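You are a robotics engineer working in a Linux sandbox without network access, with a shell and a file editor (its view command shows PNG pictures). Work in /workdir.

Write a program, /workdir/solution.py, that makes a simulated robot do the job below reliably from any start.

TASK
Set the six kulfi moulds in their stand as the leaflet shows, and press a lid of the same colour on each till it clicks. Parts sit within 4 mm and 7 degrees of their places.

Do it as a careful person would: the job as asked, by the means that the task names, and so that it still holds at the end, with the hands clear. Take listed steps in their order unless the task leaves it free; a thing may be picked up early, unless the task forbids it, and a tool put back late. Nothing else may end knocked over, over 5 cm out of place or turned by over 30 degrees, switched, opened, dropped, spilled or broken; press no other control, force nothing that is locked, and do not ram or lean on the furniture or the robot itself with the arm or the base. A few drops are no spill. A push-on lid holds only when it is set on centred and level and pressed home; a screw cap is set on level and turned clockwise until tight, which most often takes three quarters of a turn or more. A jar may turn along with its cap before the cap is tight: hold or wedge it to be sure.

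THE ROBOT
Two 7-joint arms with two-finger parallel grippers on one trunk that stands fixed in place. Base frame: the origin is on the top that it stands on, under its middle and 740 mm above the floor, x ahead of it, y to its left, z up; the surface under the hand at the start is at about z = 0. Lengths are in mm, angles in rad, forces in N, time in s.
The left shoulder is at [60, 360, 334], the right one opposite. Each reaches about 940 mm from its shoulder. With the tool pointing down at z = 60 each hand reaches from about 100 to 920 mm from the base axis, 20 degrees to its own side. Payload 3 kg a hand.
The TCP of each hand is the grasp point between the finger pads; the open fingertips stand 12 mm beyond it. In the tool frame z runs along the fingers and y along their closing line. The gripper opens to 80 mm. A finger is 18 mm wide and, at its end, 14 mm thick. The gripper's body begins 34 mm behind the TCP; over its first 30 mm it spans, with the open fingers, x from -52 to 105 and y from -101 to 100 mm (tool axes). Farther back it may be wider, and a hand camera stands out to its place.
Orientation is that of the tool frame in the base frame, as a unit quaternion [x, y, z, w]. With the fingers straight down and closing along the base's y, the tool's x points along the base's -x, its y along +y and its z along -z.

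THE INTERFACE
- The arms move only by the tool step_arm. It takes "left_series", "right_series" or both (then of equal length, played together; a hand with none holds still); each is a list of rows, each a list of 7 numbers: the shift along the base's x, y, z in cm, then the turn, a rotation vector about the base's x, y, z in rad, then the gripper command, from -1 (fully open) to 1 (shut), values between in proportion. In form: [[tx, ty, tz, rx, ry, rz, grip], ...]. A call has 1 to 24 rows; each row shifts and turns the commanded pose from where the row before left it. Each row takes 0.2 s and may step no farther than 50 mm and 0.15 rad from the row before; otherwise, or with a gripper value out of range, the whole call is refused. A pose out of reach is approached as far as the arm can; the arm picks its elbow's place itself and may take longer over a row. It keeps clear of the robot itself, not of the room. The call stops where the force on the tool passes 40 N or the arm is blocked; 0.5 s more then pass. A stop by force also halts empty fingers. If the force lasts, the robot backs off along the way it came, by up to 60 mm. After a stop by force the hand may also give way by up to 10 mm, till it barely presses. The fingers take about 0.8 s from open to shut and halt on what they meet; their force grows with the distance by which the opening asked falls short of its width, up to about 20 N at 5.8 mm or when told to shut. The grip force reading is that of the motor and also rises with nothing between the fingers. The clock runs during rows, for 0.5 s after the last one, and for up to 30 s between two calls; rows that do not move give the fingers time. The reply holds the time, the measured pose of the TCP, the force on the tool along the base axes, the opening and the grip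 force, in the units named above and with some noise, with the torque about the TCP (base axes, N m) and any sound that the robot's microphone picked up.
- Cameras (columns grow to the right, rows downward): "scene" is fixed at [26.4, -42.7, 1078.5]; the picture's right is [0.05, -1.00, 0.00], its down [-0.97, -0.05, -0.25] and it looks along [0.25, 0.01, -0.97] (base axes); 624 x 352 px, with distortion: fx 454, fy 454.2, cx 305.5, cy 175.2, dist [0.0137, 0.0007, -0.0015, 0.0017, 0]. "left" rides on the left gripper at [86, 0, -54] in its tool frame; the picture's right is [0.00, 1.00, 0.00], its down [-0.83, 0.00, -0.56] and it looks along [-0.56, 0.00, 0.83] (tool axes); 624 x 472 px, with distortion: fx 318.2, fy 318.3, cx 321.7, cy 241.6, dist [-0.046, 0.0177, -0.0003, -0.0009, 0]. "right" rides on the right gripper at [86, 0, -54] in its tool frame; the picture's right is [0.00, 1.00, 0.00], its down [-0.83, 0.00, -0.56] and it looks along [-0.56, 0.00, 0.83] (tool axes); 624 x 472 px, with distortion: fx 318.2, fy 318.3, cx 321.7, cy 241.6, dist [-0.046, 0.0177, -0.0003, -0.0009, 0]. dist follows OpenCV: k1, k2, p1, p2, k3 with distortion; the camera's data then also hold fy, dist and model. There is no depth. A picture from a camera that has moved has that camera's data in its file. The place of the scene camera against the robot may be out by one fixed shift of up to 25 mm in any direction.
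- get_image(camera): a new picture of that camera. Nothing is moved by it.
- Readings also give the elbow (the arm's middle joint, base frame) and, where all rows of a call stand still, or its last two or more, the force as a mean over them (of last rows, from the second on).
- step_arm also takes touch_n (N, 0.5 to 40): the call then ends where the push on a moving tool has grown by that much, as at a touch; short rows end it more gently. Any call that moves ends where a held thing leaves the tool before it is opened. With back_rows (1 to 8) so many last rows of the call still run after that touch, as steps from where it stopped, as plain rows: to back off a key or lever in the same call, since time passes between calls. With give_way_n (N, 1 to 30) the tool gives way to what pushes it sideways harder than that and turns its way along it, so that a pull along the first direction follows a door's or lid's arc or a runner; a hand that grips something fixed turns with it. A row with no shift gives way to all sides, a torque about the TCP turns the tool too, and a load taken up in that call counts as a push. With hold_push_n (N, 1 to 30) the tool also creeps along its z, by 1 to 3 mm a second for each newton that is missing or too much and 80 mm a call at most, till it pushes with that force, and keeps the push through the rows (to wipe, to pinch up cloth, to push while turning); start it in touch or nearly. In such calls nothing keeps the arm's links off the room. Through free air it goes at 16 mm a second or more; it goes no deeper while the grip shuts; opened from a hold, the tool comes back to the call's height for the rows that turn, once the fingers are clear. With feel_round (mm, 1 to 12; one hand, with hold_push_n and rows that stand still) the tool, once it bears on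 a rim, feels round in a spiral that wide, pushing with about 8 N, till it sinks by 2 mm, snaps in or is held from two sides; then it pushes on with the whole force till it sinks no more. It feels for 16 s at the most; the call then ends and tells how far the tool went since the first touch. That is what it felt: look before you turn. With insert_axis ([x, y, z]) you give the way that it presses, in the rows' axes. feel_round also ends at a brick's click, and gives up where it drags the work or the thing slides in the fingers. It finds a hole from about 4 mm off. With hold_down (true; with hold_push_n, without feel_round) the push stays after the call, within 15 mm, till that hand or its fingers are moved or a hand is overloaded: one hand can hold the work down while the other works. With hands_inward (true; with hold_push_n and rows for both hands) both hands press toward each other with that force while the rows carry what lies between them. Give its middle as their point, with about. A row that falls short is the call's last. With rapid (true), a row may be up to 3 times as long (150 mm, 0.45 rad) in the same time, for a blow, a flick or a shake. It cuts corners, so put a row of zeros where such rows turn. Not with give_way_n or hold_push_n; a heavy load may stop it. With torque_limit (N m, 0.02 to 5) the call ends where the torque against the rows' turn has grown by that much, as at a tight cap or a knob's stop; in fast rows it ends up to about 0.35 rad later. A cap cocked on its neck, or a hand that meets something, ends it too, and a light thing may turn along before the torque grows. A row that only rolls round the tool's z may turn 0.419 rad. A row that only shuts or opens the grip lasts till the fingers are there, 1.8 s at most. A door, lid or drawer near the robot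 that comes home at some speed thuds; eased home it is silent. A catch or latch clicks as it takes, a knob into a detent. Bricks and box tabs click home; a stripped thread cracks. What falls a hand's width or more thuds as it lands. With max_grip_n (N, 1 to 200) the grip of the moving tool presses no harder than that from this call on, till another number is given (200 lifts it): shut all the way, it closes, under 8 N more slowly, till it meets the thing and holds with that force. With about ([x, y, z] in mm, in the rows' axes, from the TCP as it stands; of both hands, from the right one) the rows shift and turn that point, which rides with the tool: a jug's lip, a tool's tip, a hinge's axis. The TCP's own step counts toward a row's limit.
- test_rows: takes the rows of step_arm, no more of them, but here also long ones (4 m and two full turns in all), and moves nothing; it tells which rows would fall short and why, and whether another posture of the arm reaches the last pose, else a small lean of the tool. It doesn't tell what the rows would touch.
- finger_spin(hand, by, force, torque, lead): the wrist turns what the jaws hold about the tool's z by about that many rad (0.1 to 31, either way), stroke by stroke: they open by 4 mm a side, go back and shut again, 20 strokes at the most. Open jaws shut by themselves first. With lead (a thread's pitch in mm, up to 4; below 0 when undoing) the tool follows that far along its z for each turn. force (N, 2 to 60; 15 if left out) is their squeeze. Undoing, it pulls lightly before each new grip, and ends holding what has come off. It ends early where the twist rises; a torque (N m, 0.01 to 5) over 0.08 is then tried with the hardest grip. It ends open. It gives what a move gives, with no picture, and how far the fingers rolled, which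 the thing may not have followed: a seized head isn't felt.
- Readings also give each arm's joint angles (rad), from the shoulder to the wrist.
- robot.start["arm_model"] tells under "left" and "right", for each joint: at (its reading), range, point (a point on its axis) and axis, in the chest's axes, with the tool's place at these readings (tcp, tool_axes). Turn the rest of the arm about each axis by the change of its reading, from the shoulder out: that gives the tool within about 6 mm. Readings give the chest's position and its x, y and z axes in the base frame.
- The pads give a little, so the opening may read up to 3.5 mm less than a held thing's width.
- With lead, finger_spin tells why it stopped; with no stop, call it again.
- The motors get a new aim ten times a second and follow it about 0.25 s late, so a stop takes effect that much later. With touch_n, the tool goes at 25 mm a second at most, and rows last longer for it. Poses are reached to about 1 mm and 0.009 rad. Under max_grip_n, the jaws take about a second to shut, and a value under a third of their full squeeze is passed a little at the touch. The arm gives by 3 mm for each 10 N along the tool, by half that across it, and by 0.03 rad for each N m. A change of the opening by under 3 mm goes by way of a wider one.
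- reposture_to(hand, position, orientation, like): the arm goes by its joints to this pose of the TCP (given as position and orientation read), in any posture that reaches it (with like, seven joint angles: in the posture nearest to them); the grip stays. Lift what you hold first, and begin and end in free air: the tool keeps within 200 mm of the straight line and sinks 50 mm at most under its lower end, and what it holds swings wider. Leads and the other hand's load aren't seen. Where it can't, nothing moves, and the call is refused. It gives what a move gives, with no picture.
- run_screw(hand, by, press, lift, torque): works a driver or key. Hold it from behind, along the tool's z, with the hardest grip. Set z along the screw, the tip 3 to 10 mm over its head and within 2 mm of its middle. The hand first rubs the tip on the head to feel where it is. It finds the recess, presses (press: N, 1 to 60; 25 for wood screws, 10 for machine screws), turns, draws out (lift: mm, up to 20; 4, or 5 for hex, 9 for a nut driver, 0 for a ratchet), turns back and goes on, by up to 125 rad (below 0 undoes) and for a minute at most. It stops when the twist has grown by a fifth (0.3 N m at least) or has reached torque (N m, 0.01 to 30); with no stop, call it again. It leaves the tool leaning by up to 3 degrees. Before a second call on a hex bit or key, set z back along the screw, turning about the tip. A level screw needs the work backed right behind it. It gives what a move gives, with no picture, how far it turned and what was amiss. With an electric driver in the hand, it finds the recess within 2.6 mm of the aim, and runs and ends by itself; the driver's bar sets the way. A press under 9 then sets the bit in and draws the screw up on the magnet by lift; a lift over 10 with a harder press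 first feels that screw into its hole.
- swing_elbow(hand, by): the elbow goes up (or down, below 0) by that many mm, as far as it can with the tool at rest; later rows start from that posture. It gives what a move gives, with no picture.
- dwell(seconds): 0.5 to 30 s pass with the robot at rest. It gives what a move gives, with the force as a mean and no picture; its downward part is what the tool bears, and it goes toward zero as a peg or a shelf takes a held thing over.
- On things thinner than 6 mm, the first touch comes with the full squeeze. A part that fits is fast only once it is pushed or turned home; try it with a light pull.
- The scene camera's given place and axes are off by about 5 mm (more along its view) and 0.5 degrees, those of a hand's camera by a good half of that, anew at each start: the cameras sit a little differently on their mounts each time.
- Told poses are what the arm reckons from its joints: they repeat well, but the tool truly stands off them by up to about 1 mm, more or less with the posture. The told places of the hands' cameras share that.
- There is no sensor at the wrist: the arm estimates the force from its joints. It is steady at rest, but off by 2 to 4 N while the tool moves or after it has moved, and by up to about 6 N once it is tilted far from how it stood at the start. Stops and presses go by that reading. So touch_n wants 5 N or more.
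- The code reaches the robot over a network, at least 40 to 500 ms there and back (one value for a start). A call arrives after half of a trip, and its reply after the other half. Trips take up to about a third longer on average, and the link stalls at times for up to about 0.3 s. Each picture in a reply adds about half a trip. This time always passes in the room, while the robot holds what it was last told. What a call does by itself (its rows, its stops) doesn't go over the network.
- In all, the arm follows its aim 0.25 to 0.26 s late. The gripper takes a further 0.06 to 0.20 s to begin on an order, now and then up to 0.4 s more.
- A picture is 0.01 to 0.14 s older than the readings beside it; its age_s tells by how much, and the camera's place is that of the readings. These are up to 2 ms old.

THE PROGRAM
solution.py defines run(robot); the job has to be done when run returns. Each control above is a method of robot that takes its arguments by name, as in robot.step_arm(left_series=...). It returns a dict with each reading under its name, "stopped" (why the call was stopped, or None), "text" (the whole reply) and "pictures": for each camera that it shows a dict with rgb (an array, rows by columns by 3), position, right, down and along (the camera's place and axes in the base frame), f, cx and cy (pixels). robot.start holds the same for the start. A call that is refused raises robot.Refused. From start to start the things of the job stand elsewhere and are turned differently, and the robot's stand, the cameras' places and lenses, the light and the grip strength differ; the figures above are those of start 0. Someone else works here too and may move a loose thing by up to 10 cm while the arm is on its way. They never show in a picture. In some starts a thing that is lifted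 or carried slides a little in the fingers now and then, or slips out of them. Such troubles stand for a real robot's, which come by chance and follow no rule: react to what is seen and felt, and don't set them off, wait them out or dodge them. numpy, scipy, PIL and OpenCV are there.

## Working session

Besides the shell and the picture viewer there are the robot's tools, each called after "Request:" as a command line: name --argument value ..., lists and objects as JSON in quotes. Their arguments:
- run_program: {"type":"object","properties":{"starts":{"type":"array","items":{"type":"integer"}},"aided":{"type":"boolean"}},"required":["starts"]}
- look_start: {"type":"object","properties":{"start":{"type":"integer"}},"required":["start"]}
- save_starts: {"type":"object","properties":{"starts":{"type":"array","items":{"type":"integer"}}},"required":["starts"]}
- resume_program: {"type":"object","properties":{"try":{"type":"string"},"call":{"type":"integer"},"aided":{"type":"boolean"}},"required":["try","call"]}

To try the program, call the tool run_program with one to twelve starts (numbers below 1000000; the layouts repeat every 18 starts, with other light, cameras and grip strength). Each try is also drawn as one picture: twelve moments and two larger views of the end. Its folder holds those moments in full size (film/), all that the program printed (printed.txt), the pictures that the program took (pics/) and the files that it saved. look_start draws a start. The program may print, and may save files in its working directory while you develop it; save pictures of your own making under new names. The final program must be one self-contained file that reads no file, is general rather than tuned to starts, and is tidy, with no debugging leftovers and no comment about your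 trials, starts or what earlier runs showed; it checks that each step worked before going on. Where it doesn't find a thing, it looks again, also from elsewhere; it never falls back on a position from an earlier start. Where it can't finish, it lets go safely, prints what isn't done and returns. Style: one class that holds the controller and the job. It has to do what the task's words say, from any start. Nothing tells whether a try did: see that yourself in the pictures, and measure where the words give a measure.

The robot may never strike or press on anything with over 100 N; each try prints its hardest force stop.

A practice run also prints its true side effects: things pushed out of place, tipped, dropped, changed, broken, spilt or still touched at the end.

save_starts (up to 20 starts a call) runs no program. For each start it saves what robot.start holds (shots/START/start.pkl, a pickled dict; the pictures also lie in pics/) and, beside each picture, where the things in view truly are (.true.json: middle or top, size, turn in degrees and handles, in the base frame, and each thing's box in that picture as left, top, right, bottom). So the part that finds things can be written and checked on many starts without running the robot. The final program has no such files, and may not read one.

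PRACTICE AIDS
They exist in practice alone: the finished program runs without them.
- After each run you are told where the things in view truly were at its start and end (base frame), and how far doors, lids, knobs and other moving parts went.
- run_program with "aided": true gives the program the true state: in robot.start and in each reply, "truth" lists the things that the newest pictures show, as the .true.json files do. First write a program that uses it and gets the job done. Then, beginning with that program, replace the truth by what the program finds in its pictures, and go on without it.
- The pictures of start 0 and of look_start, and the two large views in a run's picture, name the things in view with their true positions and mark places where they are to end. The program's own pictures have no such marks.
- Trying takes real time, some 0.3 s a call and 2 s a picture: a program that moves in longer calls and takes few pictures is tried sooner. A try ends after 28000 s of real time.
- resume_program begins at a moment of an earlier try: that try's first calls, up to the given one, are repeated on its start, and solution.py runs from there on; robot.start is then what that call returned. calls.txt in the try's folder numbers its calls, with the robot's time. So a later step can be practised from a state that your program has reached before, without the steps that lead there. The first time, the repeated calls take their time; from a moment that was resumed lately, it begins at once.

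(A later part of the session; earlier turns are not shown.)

```bash
cd /workdir && ls && cat build.sh && cat src/a_head.py src/b_arms.py
```

```text
__pycache__
base.py
build.sh
debug_tail.py
err0.pkl
geo.py
lay.py
mont.py
nr.py
off.py
pics
runs
shots
solution.py
src
start0
t1.py
t10.py
t11.py
t12.py
t13.py
t14.py
t15.py
t2.py
t3.py
t4.py
t5.py
t6.py
t7.py
t8.py
t9.py
v
#!/bin/sh
cd /workdir; cat src/*.py > solution.py
[ "$1" = final ] || cat debug_tail.py >> solution.py
python -m py_compile solution.py && wc -l solution.py
"""Set six kulfi moulds in their stand as the leaflet shows, and press their lids on.

The hand cameras survey the table and read the leaflet. Each part is then fetched, measured in
the fingers, set in its place by sight and touch, and looked at once more.

Lengths are in mm. A tool pose is (x, y, z, yaw, pitch, roll); at no pitch and roll the fingers
point down, and a positive pitch raises the camera's side.
"""
import itertools
from types import SimpleNamespace as Record

import cv2
import numpy as np
from scipy import ndimage
from scipy.optimize import least_squares
from scipy.spatial.transform import Rotation

UP = np.array([0.0, 0.0, 1.0])
RISE = np.array([0.0, 0.0, 1.0, 0.0, 0.0, 0.0])

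# The set. A part's origin is the middle of its top, and its z runs up its axis.
COLOURS = {"yellow": (33, 62, 0.36), "green": (80, 160, 0.14), "pink": (305, 357, 0.16)}  # hues, least saturation
PROFILE = {"mould": ((21.5, 0.0), (22.6, -1.0), (16.2, -78.0)),
           "lid": ((24.0, 0.0), (25.5, -1.7), (25.5, -16.5))}
MOUTH, FILLING = (20.6, 0.0), (20.5, -2.9)
HEIGHT = {"mould": 78.0, "lid": 16.5}
RADIUS = {"mould": 22.5, "lid": 25.5}
SEATED = {"mould": 85.0, "lid": 90.5}
STAND_HALF, STAND_TOP, PLATE, HOLE_RADIUS = (112.0, 74.0), 46.0, 2.0, 20.7
HOLES = [(u, v) for v in (36.0, -36.0) for u in (72.0, 0.0, -72.0)]  # back row first, right to left

# What else is on the table.
TRAY_HALF, TRAY_FLOOR, TRAY_RIM = (125.0, 90.0), 4.0, 13.0
LEAFLET_HALF, LEAFLET_HEIGHT, LEAFLET_DEPTH, LEAFLET_LEAN = 210.0, 265.0, 193.0, 0.53
DISCS = [(0.0, y, z) for z in (86.5, 42.0) for y in (-171.7, -127.0, -82.3)]  # the leaflet's picture of HOLES
TABLE, CELL = (100.0, 740.0, -700.0, 700.0), 10.0
GROUND = np.stack(np.broadcast_arrays(*np.ix_(np.arange(100, 820, CELL), np.arange(-760, 760, CELL)), 0.0), -1)

# The robot.
SIDE = {"left": 1.0, "right": -1.0}
OTHER = {"left": "right", "right": "left"}
SHOULDER = np.array([60.0, 360.0, 334.0])
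HAND_BOXES = [((-34, -103, -100), (34, 103, -33)), ((30, -22, -100), (108, 22, -46)),
              ((-70, -70, -270), (50, 70, -100))]
HIGH = 350.0
VIEWPOINTS = [(480, 330, 0.25), (450, 60, 0.15), (400, 140, 0.6), (390, 420, 0.6)]  # x, y to the side, pitch
GRIP_DEPTH = {"mould": 12.0, "lid": 2.0}
OPENING = {"mould": 64.0, "lid": 68.0}
HOVER = {"mould": 165.0, "lid": 120.0}


class KulfiJob:
    """The controller of both arms and their cameras, and the job itself."""

    class Setback(Exception):
        """A step did not go as planned."""

    def __init__(self, robot):
        self.robot = robot
        self.reading = robot.start
        self.heard = []
        self.grip = dict.fromkeys(SIDE, -1.0)
        self.mounts = {hand: self.set_up_camera(hand) for hand in SIDE}
        self.stand = None
        self.leaflet = None
        self.trays = []
        self.clutter = np.ones(GROUND.shape[:2], bool)
        self.parts = []
        self.seated = {}
        self.held = None
        self.surveys = 0

    # ------------------------------------------------------------------ arms

    @staticmethod
    def tool_axes(pose):
        return Rotation.from_euler("ZXY", (pose[3], pose[5], np.pi + pose[4])).as_matrix()

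    @staticmethod
    def azimuth(hand, point):
        return np.arctan2(point[1] - SIDE[hand] * SHOULDER[1], point[0] - SHOULDER[0])

    def unwound(self, hand, point, yaw):
        """The yaw, give or take whole turns, that lies within the wrist's range at this point."""
        middle = self.azimuth(hand, point) - SIDE[hand] * np.pi / 4
        return middle + (yaw - middle + np.pi) % (2 * np.pi) - np.pi

    def pose(self, hand):
        tcp = np.array(self.reading[f"{hand}_position"], float)
        yaw, roll, pitch = Rotation.from_quat(self.reading[f"{hand}_orientation"]).as_euler("ZXY")
        return np.array([*tcp, self.unwound(hand, tcp, yaw), pitch % (2 * np.pi) - np.pi, roll])

    def gap(self, hand):
        return float(self.reading[f"{hand}_finger_gap"])

    @staticmethod
    def spaced(start, goals, step, swing):
        """Poses along the straight lines through the goals, no farther apart than step and swing."""
        poses = []
        for goal in goals:
            change = goal - start
            count = int(max(np.linalg.norm(change[:3]) / step, np.abs(change[3:]).sum() / swing)) + 1
            poses += [start + change * k / count for k in range(1, count + 1)]
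            start = goal
        return poses

    def rows(self, hand, start, poses):
        rows = []
        for a, b in zip([start, *poses], poses):
            turn = Rotation.from_matrix(self.tool_axes(b) @ self.tool_axes(a).T).as_rotvec()
            rows.append([float(value) for value in (*(b[:3] - a[:3]) / 10, *turn, self.grip[hand])])
        return rows

    def send(self, hand, rows, **options):
        """Play rows on one arm; tell why it stopped early, if it did."""
        for first in range(0, len(rows), 24):
            self.reading = self.robot.step_arm(**{f"{hand}_series": rows[first:first + 24]}, **options)
            if self.reading.get("heard"):
                self.heard.append(str(self.reading["heard"]))
            if self.reading["stopped"]:
                return self.reading["stopped"]
        return None

    def glide(self, hand, goals, step=45.0, **options):
        """Move through the goals in straight lines, resting at each; tell why it stopped, if it did."""
        start, poses = self.pose(hand), []
        for a, b in zip([start, *goals], goals):
            poses += self.spaced(a, [b], step, 0.145) + [b]
        return self.send(hand, self.rows(hand, start, poses), **options)

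    def move(self, hand, goals, **options):
        """Move through free air."""
        stopped = self.glide(hand, goals, **options)
        miss = self.pose(hand) - goals[-1]
        if stopped or np.linalg.norm(miss[:3]) > 8 or np.abs(miss[3:]).max() > 0.06:
            raise self.Setback(f"the {hand} hand didn't arrive: {stopped or 'out of reach'}")

    def settle(self, hand, goal, tolerance):
        """Move a short way, and correct until the tool stands right over the goal."""
        self.move(hand, [goal], step=15.0)
        for _ in range(5):
            miss = goal - self.pose(hand)
            if np.linalg.norm(miss[:2]) < tolerance:
                break
            self.move(hand, [goal - 0.3 * miss])

    def set_fingers(self, hand, gap):
        self.grip[hand] = 1 - gap / 40
        pose = self.pose(hand)
        self.send(hand, self.rows(hand, pose, [pose]))

    def in_reach(self, hand, goals):
        """Whether the robot says that it can follow this way."""
        start = self.pose(hand)
        poses = self.spaced(start, goals, 120.0, 0.6)
        if len(poses) > 24:
            return False
        try:
            reply = self.robot.test_rows(**{f"{hand}_series": self.rows(hand, start, poses)})
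        except self.robot.Refused:
            return False
        return "fall short" not in reply["text"]
```

```bash
cd /workdir && cat src/c_cam.py src/d_parts.py
```

```text
    # ------------------------------------------------------------------ cameras

    def set_up_camera(self, hand):
        """Take a hand camera's mount and white balance from the start's picture."""
        picture = self.robot.start["pictures"][hand]
        tcp, tool = self.pose(hand)[:3], self.tool_axes(self.pose(hand))
        axes = np.array([picture["right"], picture["down"], picture["along"]], float)
        rgb = np.asarray(picture["rgb"], np.float32).reshape(-1, 3)[::7]
        rgb = rgb[(rgb.max(1) < 245) & (rgb.min(1) > 50)]
        gain = np.ones(3, np.float32)
        for spread in (0.3, 0.15):
            shown = rgb * gain
            grey = rgb[np.ptp(shown, axis=1) < spread * shown.max(1)]
            if len(grey) > 200:
                gain = 1 / np.median(grey / grey.mean(1, keepdims=True), axis=0)
        return Record(place=tool.T @ (picture["position"] - tcp), gain=gain, error=np.zeros(6), known=False,
                      axes=Rotation.from_matrix(axes @ tool).as_matrix())

    def make_view(self, hand, picture, tcp, gap):
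        """A picture with the tool's pose, its colours in balance and the fingers masked."""
        mount = self.mounts[hand]
        axes = np.array([picture["right"], picture["down"], picture["along"]], float)
        raw = np.asarray(picture["rgb"], np.float32) / 255
        clipped = np.clip((raw.min(2, keepdims=True) - 0.85) / 0.13, 0, 1)
        rgb = raw * (mount.gain * (1 - clipped) + clipped)
        red, green, blue = np.moveaxis(rgb, 2, 0)
        hue, saturation, value = cv2.split(cv2.cvtColor(cv2.GaussianBlur(rgb, (0, 0), 0.6), cv2.COLOR_RGB2HSV))
        colours = {name: ((hue > low) & (hue < high) & (saturation > least) & (value > 0.06)).astype(np.float32)
                   for name, (low, high, least) in COLOURS.items()}
        view = Record(hand=hand, tcp=np.array(tcp, float), lens=picture, rgb=rgb, colours=colours,
                      hue=hue, saturation=saturation, value=value,
                      tool=Rotation.from_matrix(axes.T @ mount.axes).as_matrix(),
                      tones=np.dstack([(red + green + blue) / 3, red - green, green - blue]),
                      clear=np.ones(rgb.shape[:2], np.uint8))
        for side in (1, -1):
            corners = [(x * wide, side * (gap / 2 + y), z) for x in (-1, 1)
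                       for wide, y, z in ((10, -2, 13), (10, 16, 13), (10, -2, -9), (14, 2, -40), (14, 32, -40))]
            self.blank(view, view.clear, view.tcp + np.array(corners) @ view.tool.T)
        return view

    def look(self, hand):
        picture = self.robot.get_image(camera=hand)["pictures"][hand]
        return self.make_view(hand, picture, self.pose(hand)[:3], self.gap(hand))

    def eye(self, view, error=None):
        """The camera's place and its axes (as rows) for a view."""
        mount = self.mounts[view.hand]
        error = mount.error if error is None else error
        tool = view.tool @ Rotation.from_rotvec(error[3:]).as_matrix()
        return view.tcp + view.tool @ (mount.place + error[:3]), mount.axes @ tool.T

    def project(self, view, points, error=None):
        """Pixels of points in the base frame; what lies outside the lens's field lands far off."""
        origin, axes = self.eye(view, error)
        x, y, depth = np.moveaxis((np.asarray(points, float) - origin) @ axes.T, -1, 0)
        depth = np.maximum(depth, np.hypot(x, y) / 6 + 1e-6)
        x, y = x / depth, y / depth
        lens = view.lens
        k1, k2, p1, p2, k3 = lens.get("dist", np.zeros(5))
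        r2 = np.minimum(x * x + y * y, 2.0)
        scale = 1 + r2 * (k1 + r2 * (k2 + r2 * k3))
        u = x * scale + 2 * p1 * x * y + p2 * (r2 + 2 * x * x)
        v = y * scale + 2 * p2 * x * y + p1 * (r2 + 2 * y * y)
        return np.stack([lens["f"] * u + lens["cx"], lens.get("fy", lens["f"]) * v + lens["cy"]], -1)

    def blank(self, view, mask, points):
        """Clear the outline of a convex body in a picture's mask."""
        hull = cv2.convexHull(self.project(view, points).astype(np.float32))
        cv2.fillConvexPoly(mask, np.round(hull).astype(np.int32), 0)

    @staticmethod
    def sample(image, pixels):
        """The image at pixel places given in an array of one or two dimensions; 0 outside it."""
        places = np.asarray(pixels, np.float32)
        grid = places if places.ndim == 3 else places[None]
        values = cv2.remap(image, grid[..., 0], grid[..., 1], cv2.INTER_LINEAR)
        return values if places.ndim == 3 else values[0]

    # ------------------------------------------------------------------ edge models

    @staticmethod
    def turn(yaw):
        c, s = np.cos(yaw), np.sin(yaw)
        return np.array([[c, -s, 0.0], [s, c, 0.0], [0.0, 0.0, 1.0]])

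    @staticmethod
    def ring(radius, z, count=60):
        """Points of a level circle, and its outward directions."""
        angle = np.arange(count) * 2 * np.pi / count
        outward = np.stack([np.cos(angle), np.sin(angle), np.zeros(count)], 1)
        return radius * outward + z * UP, outward

    @staticmethod
    def rectangle(half, z, corner=3.0, step=5.0):
        """Points along the sides of a level rectangle, and its outward directions."""
        points, outward = [], []
        for k, sign in itertools.product((0, 1), (1, -1)):
            normal, along = sign * np.eye(3)[k], np.eye(3)[1 - k]
            span = half[1 - k] - corner
            for t in np.linspace(-span, span, int(2 * span / step)):
                points.append(half[k] * normal + t * along + z * UP)
                outward.append(normal)
        return np.array(points), np.array(outward)

    def stand_edges(self, eye=None):
        """The top plate's edges with their tangents; its lower edges too where the eye sees them."""
        circle, outward = self.ring(HOLE_RADIUS, 0, 32)
        pieces = [self.rectangle(STAND_HALF, 0)] + [(circle + (u, v, 0), -outward) for u, v in HOLES]
        points, outward = (np.vstack(column) for column in zip(*pieces))
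        if eye is not None:
            shown = np.sum(outward * (eye - points), 1) > 0.2 * eye[2]
            points, outward = np.vstack([points, points[shown] - PLATE * UP]), np.vstack([outward, outward[shown]])
        return points, np.cross(UP, outward)

    def tray_edges(self, eye=None):
        pieces = [self.rectangle(np.subtract(TRAY_HALF, inset), 0, corner=18.0) for inset in (0.0, 3.0)]
        points, outward = (np.vstack(column) for column in zip(*pieces))
        return points, np.cross(UP, outward)

    def part_edges(self, kind, eye, lowest=-np.inf):
        """A part's outline and the edge of its top face, as seen from the eye in the part's frame."""
        profile = PROFILE[kind]
        rings = [self.ring(radius, z) for radius, z in profile]
        outward = rings[0][1]
        around = np.cross(UP, outward)
        facing = [np.full(len(outward), eye[2])]
        for (r0, z0), (r1, z1), (points, _) in zip(profile, profile[1:], rings):
            facing.append(np.sum(((z0 - z1) * outward + (r1 - r0) * UP) * (eye - points), 1))
        facing.append(np.full(len(outward), profile[-1][1] - eye[2]))
        pieces = []
        for k, (points, _) in enumerate(rings):
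            shown = (facing[k] > 0) != (facing[k + 1] > 0)
            if kind == "lid" and k == 0:
                shown |= facing[0] > 0
            pieces.append((points[shown], around[shown]))
        wall, (top, foot) = facing[2], (rings[1][0], rings[2][0])
        for i in np.flatnonzero((wall > 0) != np.roll(wall > 0, -1)):
            j = (i + 1) % len(wall)
            share = wall[i] / (wall[i] - wall[j])
            a, b = (ends[i] + share * (ends[j] - ends[i]) for ends in (top, foot))
            steps = np.arange(2.0, np.linalg.norm(b - a) - 1, 3.0)[:, None]
            along = (b - a) / np.linalg.norm(b - a)
            pieces.append((a + steps * along, np.tile(along, (len(steps), 1))))
        if kind == "mould" and eye[2] > 0:
            mouth, filling = self.ring(*MOUTH)[0], self.ring(*FILLING)[0]
            far = np.sum(outward * (eye - mouth), 1) < 0
            pieces.append((np.where(far[:, None], filling, mouth), around))
        points, tangents = (np.vstack(column) for column in zip(*pieces))
        return points[points[:, 2] > lowest], tangents[points[:, 2] > lowest]

    # ------------------------------------------------------------------ finding and fitting models

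    def edge_lines(self, view, points, tangents, reach):
        """The strength of colour edges along lines across a model's edges."""
        pixels = self.project(view, points)
        along = self.project(view, points + 0.1 * tangents) - pixels
        along /= np.linalg.norm(along, axis=1, keepdims=True) + 1e-9
        normals = along[:, ::-1] * (1, -1)
        offsets = np.arange(-np.ceil(reach) - 3, np.ceil(reach) + 3.1, 0.25)
        lines = pixels[:, None] + offsets[:, None] * normals[:, None]
        tones = sum(self.sample(view.tones, lines + shift * along[:, None]) for shift in (-1, 0, 1)) / 3
        slope = ndimage.gaussian_filter1d(tones, 2.0, axis=1, order=1, mode="nearest") * 4
        strength = np.linalg.norm(slope, axis=2)
        clear = ndimage.minimum_filter1d(self.sample(view.clear, lines), 17, axis=1) > 0
        return Record(pixels=pixels, normals=normals, offsets=offsets, strength=strength * clear, clear=clear)

    @staticmethod
    def nearest_edges(lines, expected, window):
        """For each line the offset of the best edge near the expected one, and how far to trust it."""
        strength, rows = lines.strength, np.arange(len(expected))
        peak = (strength > np.roll(strength, 1, 1)) & (strength >= np.roll(strength, -1, 1))
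        peak[:, [0, -1]] = False
        score = peak * strength * np.exp(-0.5 * ((lines.offsets - expected[:, None]) / window) ** 2)
        best = np.clip(score.argmax(1), 1, strength.shape[1] - 2)
        a, b, c = (strength[rows, best + k] for k in (-1, 0, 1))
        found = lines.offsets[best] + 0.25 * np.clip(0.5 * (c - a) / (2 * b - a - c + 1e-9), -1, 1)
        trust = b * b / (b * b + 0.02 ** 2) * (np.abs(found - expected) < 2.5 * window) * (score.max(1) > 0)
        return found, trust

    def fit(self, view, edges, place, guess, span):
        """Fit an edge model's pose: search a grid within span of the guess, then refine.

        place(values) gives the model's origin and axes, edges(eye) its edges in its own frame.
        """
        guess, span = np.array(guess, float), np.array(span, float)
        values = guess.copy()
        for stage in range(4):
            origin, axes = place(values)
            local, tangents = edges(axes.T @ (self.eye(view)[0] - origin))
            pixels = self.project(view, origin + local @ axes.T)
            moved = [place(values + step) for step in np.diag(span) * 0.01]
            motion = np.stack([(self.project(view, o + local @ a.T) - pixels) * 100 for o, a in moved], 2)
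            reach = min(np.abs(motion).sum(2).max(), 40.0) if stage == 0 else 3.0
            lines = self.edge_lines(view, origin + local @ axes.T, tangents @ axes.T, reach)
            seen = lines.clear[:, len(lines.offsets) // 2]
            if seen.sum() < 12:
                return Record(values=guess, support=0.0, seen=0.0, place=place(guess))
            jacobian = np.einsum("ni,nik->nk", lines.normals, motion)
            change = self.grid_search(lines, jacobian, seen) if stage == 0 else np.zeros(len(span))
            for window in ((1.5, 1.0) if stage < 2 else (1.0, 0.7)):
                found, trust = self.nearest_edges(lines, jacobian @ change, window)
                for _ in range(3):
                    weight = trust / (1 + ((found - jacobian @ change) / (0.5 * window)) ** 2)
                    weighted = jacobian.T * weight
                    change = np.linalg.solve(weighted @ jacobian + np.eye(len(span)),
                                             weighted @ found - (values - guess) / span)
            values = values + change * span
        close = trust * (np.abs(found - jacobian @ change) < 1.0)
        return Record(values=values, place=place(values), support=close[seen].mean(), seen=seen.mean(),
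                      local=local, normals=lines.normals, weight=weight,
                      pixels=lines.pixels + found[:, None] * lines.normals)

    @staticmethod
    def grid_search(lines, jacobian, seen):
        """The change, within plus or minus one for each value, that puts most of a model on edges."""
        sway = np.sqrt(np.mean(jacobian[seen] ** 2, 0))
        step = max(0.7, (np.prod(2 * sway + 1) / 6000) ** (1 / len(sway)))
        axes = [np.linspace(-1, 1, 2 * int(round(s / step)) + 1) if s > step / 2 else [0.0] for s in sway]
        grid = np.array(list(itertools.product(*axes)))
        votes = ndimage.gaussian_filter1d(lines.strength / (lines.strength + 0.03), 2 * step, axis=1)
        index = np.round((grid @ jacobian.T - lines.offsets[0]) * 4).astype(int)
        score = votes[np.arange(len(votes)), np.clip(index, 0, votes.shape[1] - 1)].mean(1)
        return grid[np.argmax(score * (1 - 0.02 * np.sum(grid ** 2, 1)))]

    def top_view(self, view, z, step):
        """The directions of a picture's edges, laid out on the level plane at height z."""
        origin = self.eye(view)[0]
        reach = 1.6 * (origin[2] - z) + 60
        x = np.arange(max(origin[0] - reach, TABLE[0]), min(origin[0] + reach, TABLE[1]), step)
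        y = np.arange(max(origin[1] - reach, TABLE[2]), min(origin[1] + reach, TABLE[3]), step)
        points = np.stack(np.broadcast_arrays(x[:, None], y[None], z), -1)
        pixels = self.project(view, points)
        blur = max(0.3, 0.4 * step * view.lens["f"] / (origin[2] - z))
        tones = cv2.GaussianBlur(self.sample(cv2.GaussianBlur(view.tones, (0, 0), blur), pixels), (0, 0), 0.7)
        clear = cv2.erode(self.sample(view.clear, pixels), np.ones((5, 5), np.uint8))
        dx, dy = np.gradient(tones, axis=(0, 1))
        energy = np.sum(dx * dx + dy * dy, 2)
        scale = clear / (energy + 0.025 ** 2)
        return Record(x=x, y=y, step=step, field=(np.sum(dx * dx - dy * dy, 2) * scale, np.sum(2 * dx * dy, 2) * scale))

    @staticmethod
    def match(top, points, tangents):
        """How well level edges fit a top view, for every place of their origin."""
        half = int(np.abs(points[:, :2]).max() / top.step) + 2
        rows, columns = (np.round(points[:, :2] / top.step).astype(int) + half).T
        pattern = (tangents[:, 1] ** 2 - tangents[:, 0] ** 2, -2 * tangents[:, 0] * tangents[:, 1])
        score = 0
        for field, weights in zip(top.field, pattern):
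            kernel = np.zeros((2 * half + 1,) * 2, np.float32)
            np.add.at(kernel, (rows, columns), weights / len(points))
            score = score + cv2.filter2D(field.astype(np.float32), -1, kernel, borderType=cv2.BORDER_CONSTANT)
        return score

    def level_place(self, values):
        """The pose of something level, from its x, y, z and yaw."""
        return np.array(values[:3]), self.turn(values[3])

    def find_level(self, view, edges, z, leeway):
        """Search a whole picture for a level model that looks the same after half a turn."""
        top, (points, tangents) = self.top_view(view, z, 3.0), edges()
        peaks = []
        for yaw in np.radians(np.arange(0, 180, 2.5)):
            score = self.match(top, points @ self.turn(yaw).T, tangents @ self.turn(yaw).T)
            i, j = np.unravel_index(score.argmax(), score.shape)
            peaks.append((score[i, j], top.x[i], top.y[j], z, yaw))
        return self.fit(view, edges, self.level_place, max(peaks)[1:], (5, 5, leeway, 0.03))

    def adjust_mount(self, hand, fits):
        """Find the camera's true seat from views of the stand at several turns of the wrist."""
        def misfit(values):
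            origin, axes = self.level_place((*values[:2], STAND_TOP, values[2]))
            errors = [np.sqrt(fit.weight) * np.sum(fit.normals * (
                self.project(view, origin + fit.local @ axes.T, values[3:]) - fit.pixels), 1) for view, fit in fits]
            return np.concatenate(errors + [values[3:] / (5.0, 5.0, 5.0, 0.006, 0.006, 0.002)])

        x, y, _, yaw = fits[0][1].values
        best = least_squares(misfit, [x, y, yaw, *self.mounts[hand].error],
                             x_scale=[1, 1, 0.01, 1, 1, 1, 0.003, 0.003, 0.003])
        self.mounts[hand].error = best.x[3:]
        return best.x[:3], np.sqrt(np.mean(best.fun ** 2))


    # ------------------------------------------------------------------ moulds and lids in a picture

    def body(self, part, margin=0.0):
        """Points on the circles of a part, in the base frame."""
        local = np.vstack([self.ring(radius + margin, z + margin * (1 if z > -5 else -1), 24)[0]
                           for radius, z in PROFILE[part.kind][1:]])
        return part.origin + local @ part.axes.T

    def without(self, view, parts=(), bodies=()):
        """The view with some parts, and other bodies given by their corners, masked."""
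        masked = Record(**{**vars(view), "clear": view.clear.copy()})
        for points in [*bodies, *(self.body(part, 1.5) for part in parts)]:
            self.blank(view, masked.clear, points)
        return masked

    def colour_at(self, view, kind, origin, axes, lowest=-np.inf):
        """The colour that a part's skin shows at this pose, and on what share of it."""
        eye = axes.T @ (self.eye(view)[0] - origin)
        (r0, z0), (r1, z1) = PROFILE[kind][1:]
        points = [self.ring(radius, 0, 24)[0] for radius in ((21.6,) if kind == "mould" else (8, 15, 21))
                  if eye[2] > 0]
        for share in ((0.1, 0.25, 0.4, 0.55, 0.7) if kind == "mould" else (0.4,)):
            circle, outward = self.ring(r0 + share * (r1 - r0), z0 + share * (z1 - z0), 24)
            ray = (eye - circle) / np.linalg.norm(eye - circle, axis=1, keepdims=True)
            facing = np.sum((outward + (r1 - r0) / (z0 - z1) * UP) * ray, 1)
            points.append(circle[(facing > 0.12) & (circle[:, 2] > lowest)])
        pixels = self.project(view, origin + np.vstack(points + [np.zeros((0, 3))]) @ axes.T)
        pixels = pixels[self.sample(view.clear, pixels) > 0] if len(pixels) else pixels
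        if len(pixels) < 6:
            return None, 0.0
        shares = {name: self.sample(mask, pixels).mean() for name, mask in view.colours.items()}
        return max(shares.items(), key=lambda item: item[1])

    def fit_part(self, view, kind, place, guess, span, lowest=-np.inf):
        """Fit a part's pose; its score tells how well edges and colour bear the fit out."""
        part = self.fit(view, lambda eye: self.part_edges(kind, eye, lowest), place, guess, span)
        part.kind, (part.origin, part.axes) = kind, part.place
        part.colour, share = self.colour_at(view, kind, part.origin, part.axes, lowest)
        part.score = part.support * min(1.0, share / 0.8)
        part.distance = np.linalg.norm(part.origin - self.eye(view)[0])
        return part

    @staticmethod
    def upright_place(values):
        return np.array(values), np.eye(3)

    def find_upright_parts(self, view):
        """The moulds and lids that stand on the table or on a tray."""
        parts = []
        for kind in PROFILE:
            z = HEIGHT[kind] + TRAY_FLOOR / 2
            top = self.top_view(view, z, 2.0)
            circle, outward = self.ring(RADIUS[kind] - 1.2, 0)
            score = self.match(top, circle, np.cross(UP, outward))
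            for i, j in np.argwhere((score > 0.25) & (score == ndimage.maximum_filter(score, 9))):
                guess = np.array([top.x[i], top.y[j], z])
                if self.colour_at(view, kind, guess, np.eye(3))[1] > 0.4:
                    parts.append(self.fit_part(view, kind, self.upright_place, guess, (4, 4, 2)))
        return parts

    def locate_parts(self, views):
        """The parts on which two views from different places agree."""
        sightings = [(part, self.eye(view)[0]) for view in views
                     for part in self.find_upright_parts(view) if part.score > (0.5 if part.kind == "lid" else 0.4)]
        pairs = [(a, b) for (a, here), (b, there) in itertools.combinations(sightings, 2)
                 if (a.kind, a.colour) == (b.kind, b.colour) and np.linalg.norm(here - there) > 90
                 and np.linalg.norm((a.origin - b.origin)[:2]) < 6]
        parts = []
        for pair in sorted(pairs, key=lambda pair: -pair[0].score - pair[1].score):
            part = min(pair, key=lambda part: part.distance)
            if all(np.linalg.norm((part.origin - other.origin)[:2]) > 35 for other in parts):
                parts.append(part)
        return parts
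```

```bash
cd /workdir && cat src/e_table.py src/f_plan.py src/g_survey.py
```

```text
    # ------------------------------------------------------------------ the leaflet, the trays and other things

    def leaflet_place(self, values):
        """The pose of the leaflet's sheet, from the middle of its foot and its yaw."""
        lean = Rotation.from_euler("y", LEAFLET_LEAN).as_matrix()
        return np.array([values[0], values[1], 0.0]), self.turn(values[2]) @ lean

    @staticmethod
    def leaflet_edges(eye=None):
        foot = [(0, y, 0) for y in np.arange(5 - LEAFLET_HALF, LEAFLET_HALF, 6)]
        sides = [(0, side * LEAFLET_HALF, z) for side in (1, -1) for z in np.arange(5, LEAFLET_HEIGHT, 5)]
        return np.array(foot + sides), np.array([(0, 1.0, 0)] * len(foot) + [(0, 0, 1.0)] * len(sides))

    def read_leaflet(self, view):
        """The leaflet's pose, with the colour that its picture from above gives each hole; or None."""
        blobs = []
        for colour, mask in view.colours.items():
            count, _, stats, centres = cv2.connectedComponentsWithStats(mask.astype(np.uint8) * view.clear)
            blobs += [(centres[k], colour) for k in range(1, count) if 80 < stats[k, 4] < 3000
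                      and stats[k, 4] > 0.62 * stats[k, 2] * stats[k, 3]]
        eye, axes = self.eye(view)
        for seed, _ in blobs if len(blobs) >= len(DISCS) else []:
            group = sorted(blobs, key=lambda blob: np.linalg.norm(blob[0] - seed))[:len(DISCS)]
            pixels = np.array([centre for centre, _ in group])
            rays = np.c_[(pixels - (view.lens["cx"], view.lens["cy"])) / view.lens["f"], np.ones(len(group))] @ axes
            spots = (eye + rays * (55 - eye[2]) / rays[:, 2:])[:, :2]
            along = np.linalg.svd(spots - spots.mean(0))[2][0]
            along *= np.sign(along[1])
            rows = np.argsort(-spots @ (along[1], -along[0])).reshape(2, 3)
            order = np.concatenate([row[np.argsort(spots[row] @ along)] for row in rows])

            def misfit(values):
                origin, frame = self.leaflet_place(values)
                return (self.project(view, origin + np.array(DISCS) @ frame.T) - pixels[order]).ravel()

            best = least_squares(misfit, [*(spots.mean(0) - DISCS[1][1] * along), np.arctan2(-along[0], along[1])])
            if np.abs(best.fun).max() < 3.0:
                leaflet = self.fit(view, self.leaflet_edges, self.leaflet_place, best.x, (5, 6, 0.03))
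                leaflet.colours = [group[k][1] for k in order]
                return leaflet
        return None

    def leaflet_points(self):
        """Points on the leaflet's sheet and on the prop behind it."""
        x, y, yaw = self.leaflet.values
        ridge = LEAFLET_HEIGHT * np.tan(LEAFLET_LEAN)
        local = [(foot + share * (ridge - foot), across, share * LEAFLET_HEIGHT) for foot in (0, LEAFLET_DEPTH)
                 for share in np.linspace(0, 1, 24) for across in np.linspace(-LEAFLET_HALF, LEAFLET_HALF, 31)]
        return (x, y, 0) + np.array(local) @ self.turn(yaw).T

    def block(self, values, half):
        """The corners of a level box that stands on the table, given the pose of its top."""
        origin, axes = self.level_place(values)
        return origin + np.array(list(itertools.product((-half[0], half[0]), (-half[1], half[1]),
                                                        (0, -origin[2])))) @ axes.T

    def mark_bare_table(self, view):
        """Strike off the clutter map what this view shows as bare wood, or as a thing that is known."""
        wood = (view.hue > 11) & (view.hue < 32) & (view.saturation > 0.15) & (view.saturation < 0.7)
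        unknown = 1 - cv2.morphologyEx(wood.astype(np.uint8), cv2.MORPH_OPEN, np.ones((7, 7), np.uint8))
        bodies = [self.body(part, 4) for part in self.parts] + [self.block(self.stand, np.add(STAND_HALF, 5))]
        for points in bodies + [self.block(tray, np.add(TRAY_HALF, 6)) for tray in self.trays]:
            self.blank(view, unknown, points)
        self.clutter &= self.sample((1 - unknown) * view.clear, self.project(view, GROUND)) == 0

    def clutter_points(self):
        """Points of a heap on each patch of the table that has never been seen bare."""
        depth = ndimage.distance_transform_edt(ndimage.binary_opening(self.clutter, np.ones((3, 3)))) * CELL
        top = np.where(depth > 0, np.minimum(10 + 2.5 * depth, 140), -1)
        return np.vstack([GROUND[(top >= z) & (top < z + 60)] + z * UP for z in range(10, 141, 15)])

    # ------------------------------------------------------------------ keeping clear

    def hole_centre(self, hole, z):
        return np.array([*self.stand[:2], z]) + self.turn(self.stand[3]) @ (*HOLES[hole], 0)

    def floor_at(self, point):
        """The height of what lies under a point: a tray's floor, or the table."""
        inside = [np.all(np.abs((point - tray[:3]) @ self.turn(tray[3]))[:2] < TRAY_HALF) for tray in self.trays]
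        return TRAY_FLOOR if any(inside) else 0.0

    def obstacles(self, hand, but=()):
        """Points on all that the hand has to miss, each with the room to leave round it, and on the clutter."""
        pieces = [(self.ring(70, z, 24)[0], 15.0) for z in range(0, 500, 25)]
        other = self.pose(OTHER[hand])
        for low, high in HAND_BOXES:
            local = list(itertools.product(*(np.linspace(a, b, 5) for a, b in zip(low, high))))
            pieces.append((other[:3] + np.array(local) @ self.tool_axes(other).T, 25.0))
        if self.leaflet:
            pieces.append((self.leaflet_points(), 14.0))
        for tray in self.trays:
            rim = self.rectangle(np.subtract(TRAY_HALF, 3), -4, corner=4.0, step=4.0)[0]
            pieces.append((tray[:3] + rim @ self.turn(tray[3]).T, 5.0))
        if self.stand is not None:
            plate = [self.rectangle(np.subtract(STAND_HALF, inset), z, corner=0.0, step=6.0)[0]
                     for inset, z in ((0, -42), (0, -28), (0, -14), (0, -2), (15, -2), (35, -2), (55, -2))]
            pieces.append((self.stand[:3] + np.vstack(plate) @ self.turn(self.stand[3]).T, 4.0))
        for part in [*self.parts, *self.seated.values()]:
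            if not any(part is spared for spared in but):
                (r0, z0), (r1, z1) = PROFILE[part.kind][1:]
                rings = [self.ring(r0 + share * (r1 - r0), z0 + share * (z1 - z0), 30)[0]
                         for share in np.linspace(0, 1, int(HEIGHT[part.kind] / 12) + 2)]
                pieces.append((part.origin + np.vstack(rings + [self.ring(11, -1, 8)[0]]) @ part.axes.T, 2.0))
        return Record(points=np.vstack([points for points, _ in pieces]), clutter=self.clutter_points(),
                      room=np.concatenate([np.full(len(points), room) for points, room in pieces]))

    def crowding(self, world, pose, gap, load=None):
        """How tight it is round the hand and its load at a pose: 0 with ample room, infinite in touch."""
        tool = self.tool_axes(pose)
        boxes = [(pose[:3], tool, low, high, 4.0) for low, high in HAND_BOXES]
        for sign in (1, -1):
            for width, out, z0, z1 in ((9, 14, -9, 12), (11, 22, -20, -9), (13, 30, -34, -20)):
                y0, y1 = sorted((sign * gap / 2, sign * (gap / 2 + out)))
                boxes.append((pose[:3], tool, (-width, y0, z0), (width, y1, z1), 0.0))
        if load:
            radius, carried = RADIUS[load.kind], self.carried(load, pose)
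            boxes.append((carried.origin, carried.axes, (-radius, -radius, -HEIGHT[load.kind]), (radius, radius, 0), 0))
        near = np.linalg.norm(world.points - (pose[:3] - 90 * tool[:, 2]), axis=1) < 240
        clutter = world.clutter[np.linalg.norm(world.clutter - (pose[:3] - 50 * tool[:, 2]), axis=1) < 150]
        points, room, cost = np.vstack([world.points[near], clutter]), world.room[near], 0.0
        for origin, axes, low, high, margin in boxes:
            local = (points - origin) @ axes
            distance = np.linalg.norm(np.maximum(np.maximum(low - local, local - high), 0), axis=1) - margin
            clearance = np.min(distance[:len(room)] - room, initial=np.inf)
            if clearance < 0 or origin[2] + np.minimum(axes[2] * low, axes[2] * high).sum() < margin:
                return np.inf
            cost += max(0.0, 1 - clearance / (12 + 4 * margin)) ** 2
            cost += 0.3 * np.sqrt(np.sum(np.maximum(0, 1 - distance[len(room):] / 12)))
        return cost

    def strain(self, hand, pose):
        """How near the arm is to the ends of its range at a pose: 0 at ease, infinite beyond them."""
        along = self.tool_axes(pose)[:, 2]
        flange = pose[:3] - 207 * along - SHOULDER * (1, SIDE[hand], 1)
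        outward = flange - (flange @ along) * along
        span = np.linalg.norm(flange - 88 * outward / np.linalg.norm(outward))
        twist = SIDE[hand] * (pose[3] - self.azimuth(hand, pose))
        slack = np.array([(span - 232) / 50, (705 - span) / 60, (twist + 3.45) / 0.6, (1.9 - twist) / 0.5])
        return np.inf if slack.min() < 0 else np.sum(np.maximum(0, 1 - slack) ** 2) + 0.02 * twist ** 2

    def trouble(self, hand, world, poses, gap, load=None):
        """The cost of the worst of these poses."""
        worst = max(self.strain(hand, pose) for pose in poses)
        for pose in poses:
            if worst < np.inf:
                worst = max(worst, self.strain(hand, pose) + self.crowding(world, pose, gap, load))
        return worst

    def yaws(self, hand, point):
        return self.azimuth(hand, point) + SIDE[hand] * np.radians(np.arange(-190, 101, 10))

    def routes(self, hand, world, goal):
        """Clear ways to a pose, each a list of poses: the straight one first, then by way of a corner."""
        start, gap = self.pose(hand), max(self.gap(hand), 40 * (1 - self.grip[hand]))
        ways = [[goal]]
        for z in (max(start[2], goal[2]), 200.0, HIGH):
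            up, over = (pose + max(0.0, z - pose[2]) * RISE for pose in (start, goal))
            ways.append([up, over, goal])
            for x, share in itertools.product((290.0, 350.0, 410.0, 470.0), (0.2, 0.5, 0.8)):
                corner = np.r_[x, (up + share * (over - up))[1:]]
                ways.append([up, corner, over, goal])
                ways.append([up, np.r_[corner[:3], up[3:]], np.r_[corner[:3], over[3:]], over, goal])
        ways = [[b for a, b in zip([start, *way], way) if np.abs(b - a).max() > 1e-6] or [goal] for way in ways]
        ways.sort(key=lambda way: np.linalg.norm(np.diff([start, *way], axis=0) * (1, 1, 1, 60, 60, 60), axis=1).sum())
        ends = max(self.crowding(world, pose, gap, self.held) for pose in (start, goal))
        for allowed in (min(ends, 3.0) + 0.4, 1e3):
            for way in ways:
                poses = self.spaced(start, way, 25.0, 0.25)
                if all(self.strain(hand, pose) < np.inf for pose in poses[2:]) and all(
                        self.crowding(world, pose, gap, self.held) <= allowed for pose in poses):
                    yield way

    def try_travel(self, hand, poses):
        """Go to the first of these poses, if there is a clear way and the arm can follow the rest too."""
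        self.park(OTHER[hand])
        for way in itertools.islice(self.routes(hand, self.obstacles(hand), poses[0]), 2):
            if self.in_reach(hand, way + poses[1:]):
                self.move(hand, way)
                return True
        return False

    def travel(self, hand, choices):
        if not any(self.try_travel(hand, poses) for poses in choices):
            raise self.Setback(f"the {hand} hand has no clear way")

    def viewpoint(self, hand, x, y, pitch):
        return np.array([x, SIDE[hand] * y, HIGH, 0.0, pitch, 0.0])

    def park(self, hand):
        """Take a hand up and to its own side."""
        goal, start = self.viewpoint(hand, *VIEWPOINTS[-1]), self.pose(hand)
        if np.linalg.norm((start - goal)[:3]) > 20:
            ways = itertools.islice(self.routes(hand, self.obstacles(hand), goal), 4)
            way = next((way for way in ways if self.in_reach(hand, way)), [np.r_[start[:2], HIGH, start[3:]], goal])
            self.move(hand, way)

    @staticmethod
    def best_few(options, count=5):
        """The cheapest of some (cost, poses), leaving out those much like a cheaper one."""
        chosen = []
        for cost, poses in sorted(options, key=lambda option: option[0]):
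            if cost < np.inf and all(np.abs(poses[-1] - other[-1])[3:] @ (1, 3, 3) > 0.5 for _, other in chosen):
                chosen.append((cost, poses))
        return chosen[:count]

    # ------------------------------------------------------------------ getting to know the table

    def look_round(self):
        """Pictures from high over the table, from other places each time."""
        shift = [(0, 0, 0), (-30, 70, 0), (25, -50, 0), (-45, -90, -0.1)][self.surveys % 4]
        self.surveys += 1
        views = []
        for hand in sorted(SIDE, key=lambda hand: SIDE[hand] * self.pose(hand)[1]):
            self.park(hand)
        for hand in SIDE:
            for x, y, pitch in np.add(VIEWPOINTS, shift):
                self.move(hand, [self.viewpoint(hand, x, min(y, 450), pitch)])
                view = self.look(hand)
                carrying = self.held and self.held.hand == hand
                views.append(self.without(view, [self.carried(self.held)] if carrying else []))
            self.park(hand)
        return views

    def note_stand(self, values):
        """Keep the stand's pose, turned so that its back row stays the one it was, at first the far one."""
        x, y, _, yaw = values
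        former = -np.pi / 2 if self.stand is None else self.stand[3]
        stand = np.array([x, y, STAND_TOP, former + (yaw - former + np.pi / 2) % np.pi - np.pi / 2])
        for part in self.seated.values():
            part.origin = stand[:3] + self.turn(stand[3] - former) @ (part.origin - self.stand[:3])
        self.stand = stand

    def find_stand(self, views):
        fits = [self.find_level(view, self.stand_edges, STAND_TOP, 3.0) for view in views]
        best = max(fits, key=lambda fit: fit.support * fit.seen)
        if best.support * best.seen < 0.45:
            raise self.Setback("the stand isn't to be seen")
        self.note_stand(best.values)

    def calibrate(self, hand):
        """Look at the stand with the wrist turned three ways, which shows how the camera sits."""
        self.park(OTHER[hand])
        views, world = [], self.obstacles(hand)
        for twist in (1.5, 0.0, -1.5):
            yaw = self.azimuth(hand, self.stand) + SIDE[hand] * twist
            poses = [np.array([*self.stand[:2], z, yaw, pitch, 0.0]) for z in (190, 240, 300) for pitch in (0.0, 0.4)]
            self.travel(hand, [[pose] for pose in poses if self.trouble(hand, world, [pose], 80.0) < 2.0])
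            views.append(self.look(hand))
        for span in ((10, 10, 4, 0.04), (2, 2, 1, 0.01), (2, 2, 1, 0.01)):
            fits = [(view, self.fit(view, self.stand_edges, self.level_place, self.stand, span)) for view in views]
            if min(fit.support for _, fit in fits) < 0.45:
                self.mounts[hand].error = np.zeros(6)
                raise self.Setback("the stand isn't where it was")
            (x, y, yaw), misfit = self.adjust_mount(hand, fits)
            self.note_stand((x, y, STAND_TOP, yaw))
        if misfit > 0.6:
            self.mounts[hand].error = np.zeros(6)
            raise self.Setback(f"the {hand} camera's views of the stand disagree")
        self.mounts[hand].known = True

    def survey(self):
        """Find the leaflet, the stand, the trays and the loose parts, and what else is in the way."""
        views = self.look_round()
        leaflets = [leaflet for leaflet in map(self.read_leaflet, views) if leaflet and leaflet.support > 0.5
                    and sorted(leaflet.colours) == sorted(2 * list(COLOURS))]
        self.leaflet = max(leaflets, key=lambda leaflet: leaflet.support * leaflet.seen, default=self.leaflet)
        if not self.leaflet:
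            raise self.Setback("the leaflet can't be read")
        steep = [view for view in views if self.eye(view)[1][2, 2] < -0.98]
        self.find_stand(steep)
        for hand in SIDE:
            if not self.mounts[hand].known:
                self.calibrate(hand)
        stand = self.block(self.stand, np.add(STAND_HALF, 4))
        fits = [self.find_level(self.without(view, bodies=[stand]), self.tray_edges, TRAY_RIM, 0.3) for view in steep]
        self.trays = []
        for fit in sorted(fits, key=lambda fit: -fit.support * fit.seen):
            if fit.support * fit.seen > 0.5 and all(np.linalg.norm((fit.values - tray)[:2]) > 170 for tray in self.trays):
                self.trays.append(fit.values)
        self.parts = self.locate_parts([self.without(view, self.seated.values()) for view in views])
        self.clutter[:] = True
        for view in views:
            self.mark_bare_table(view)
```

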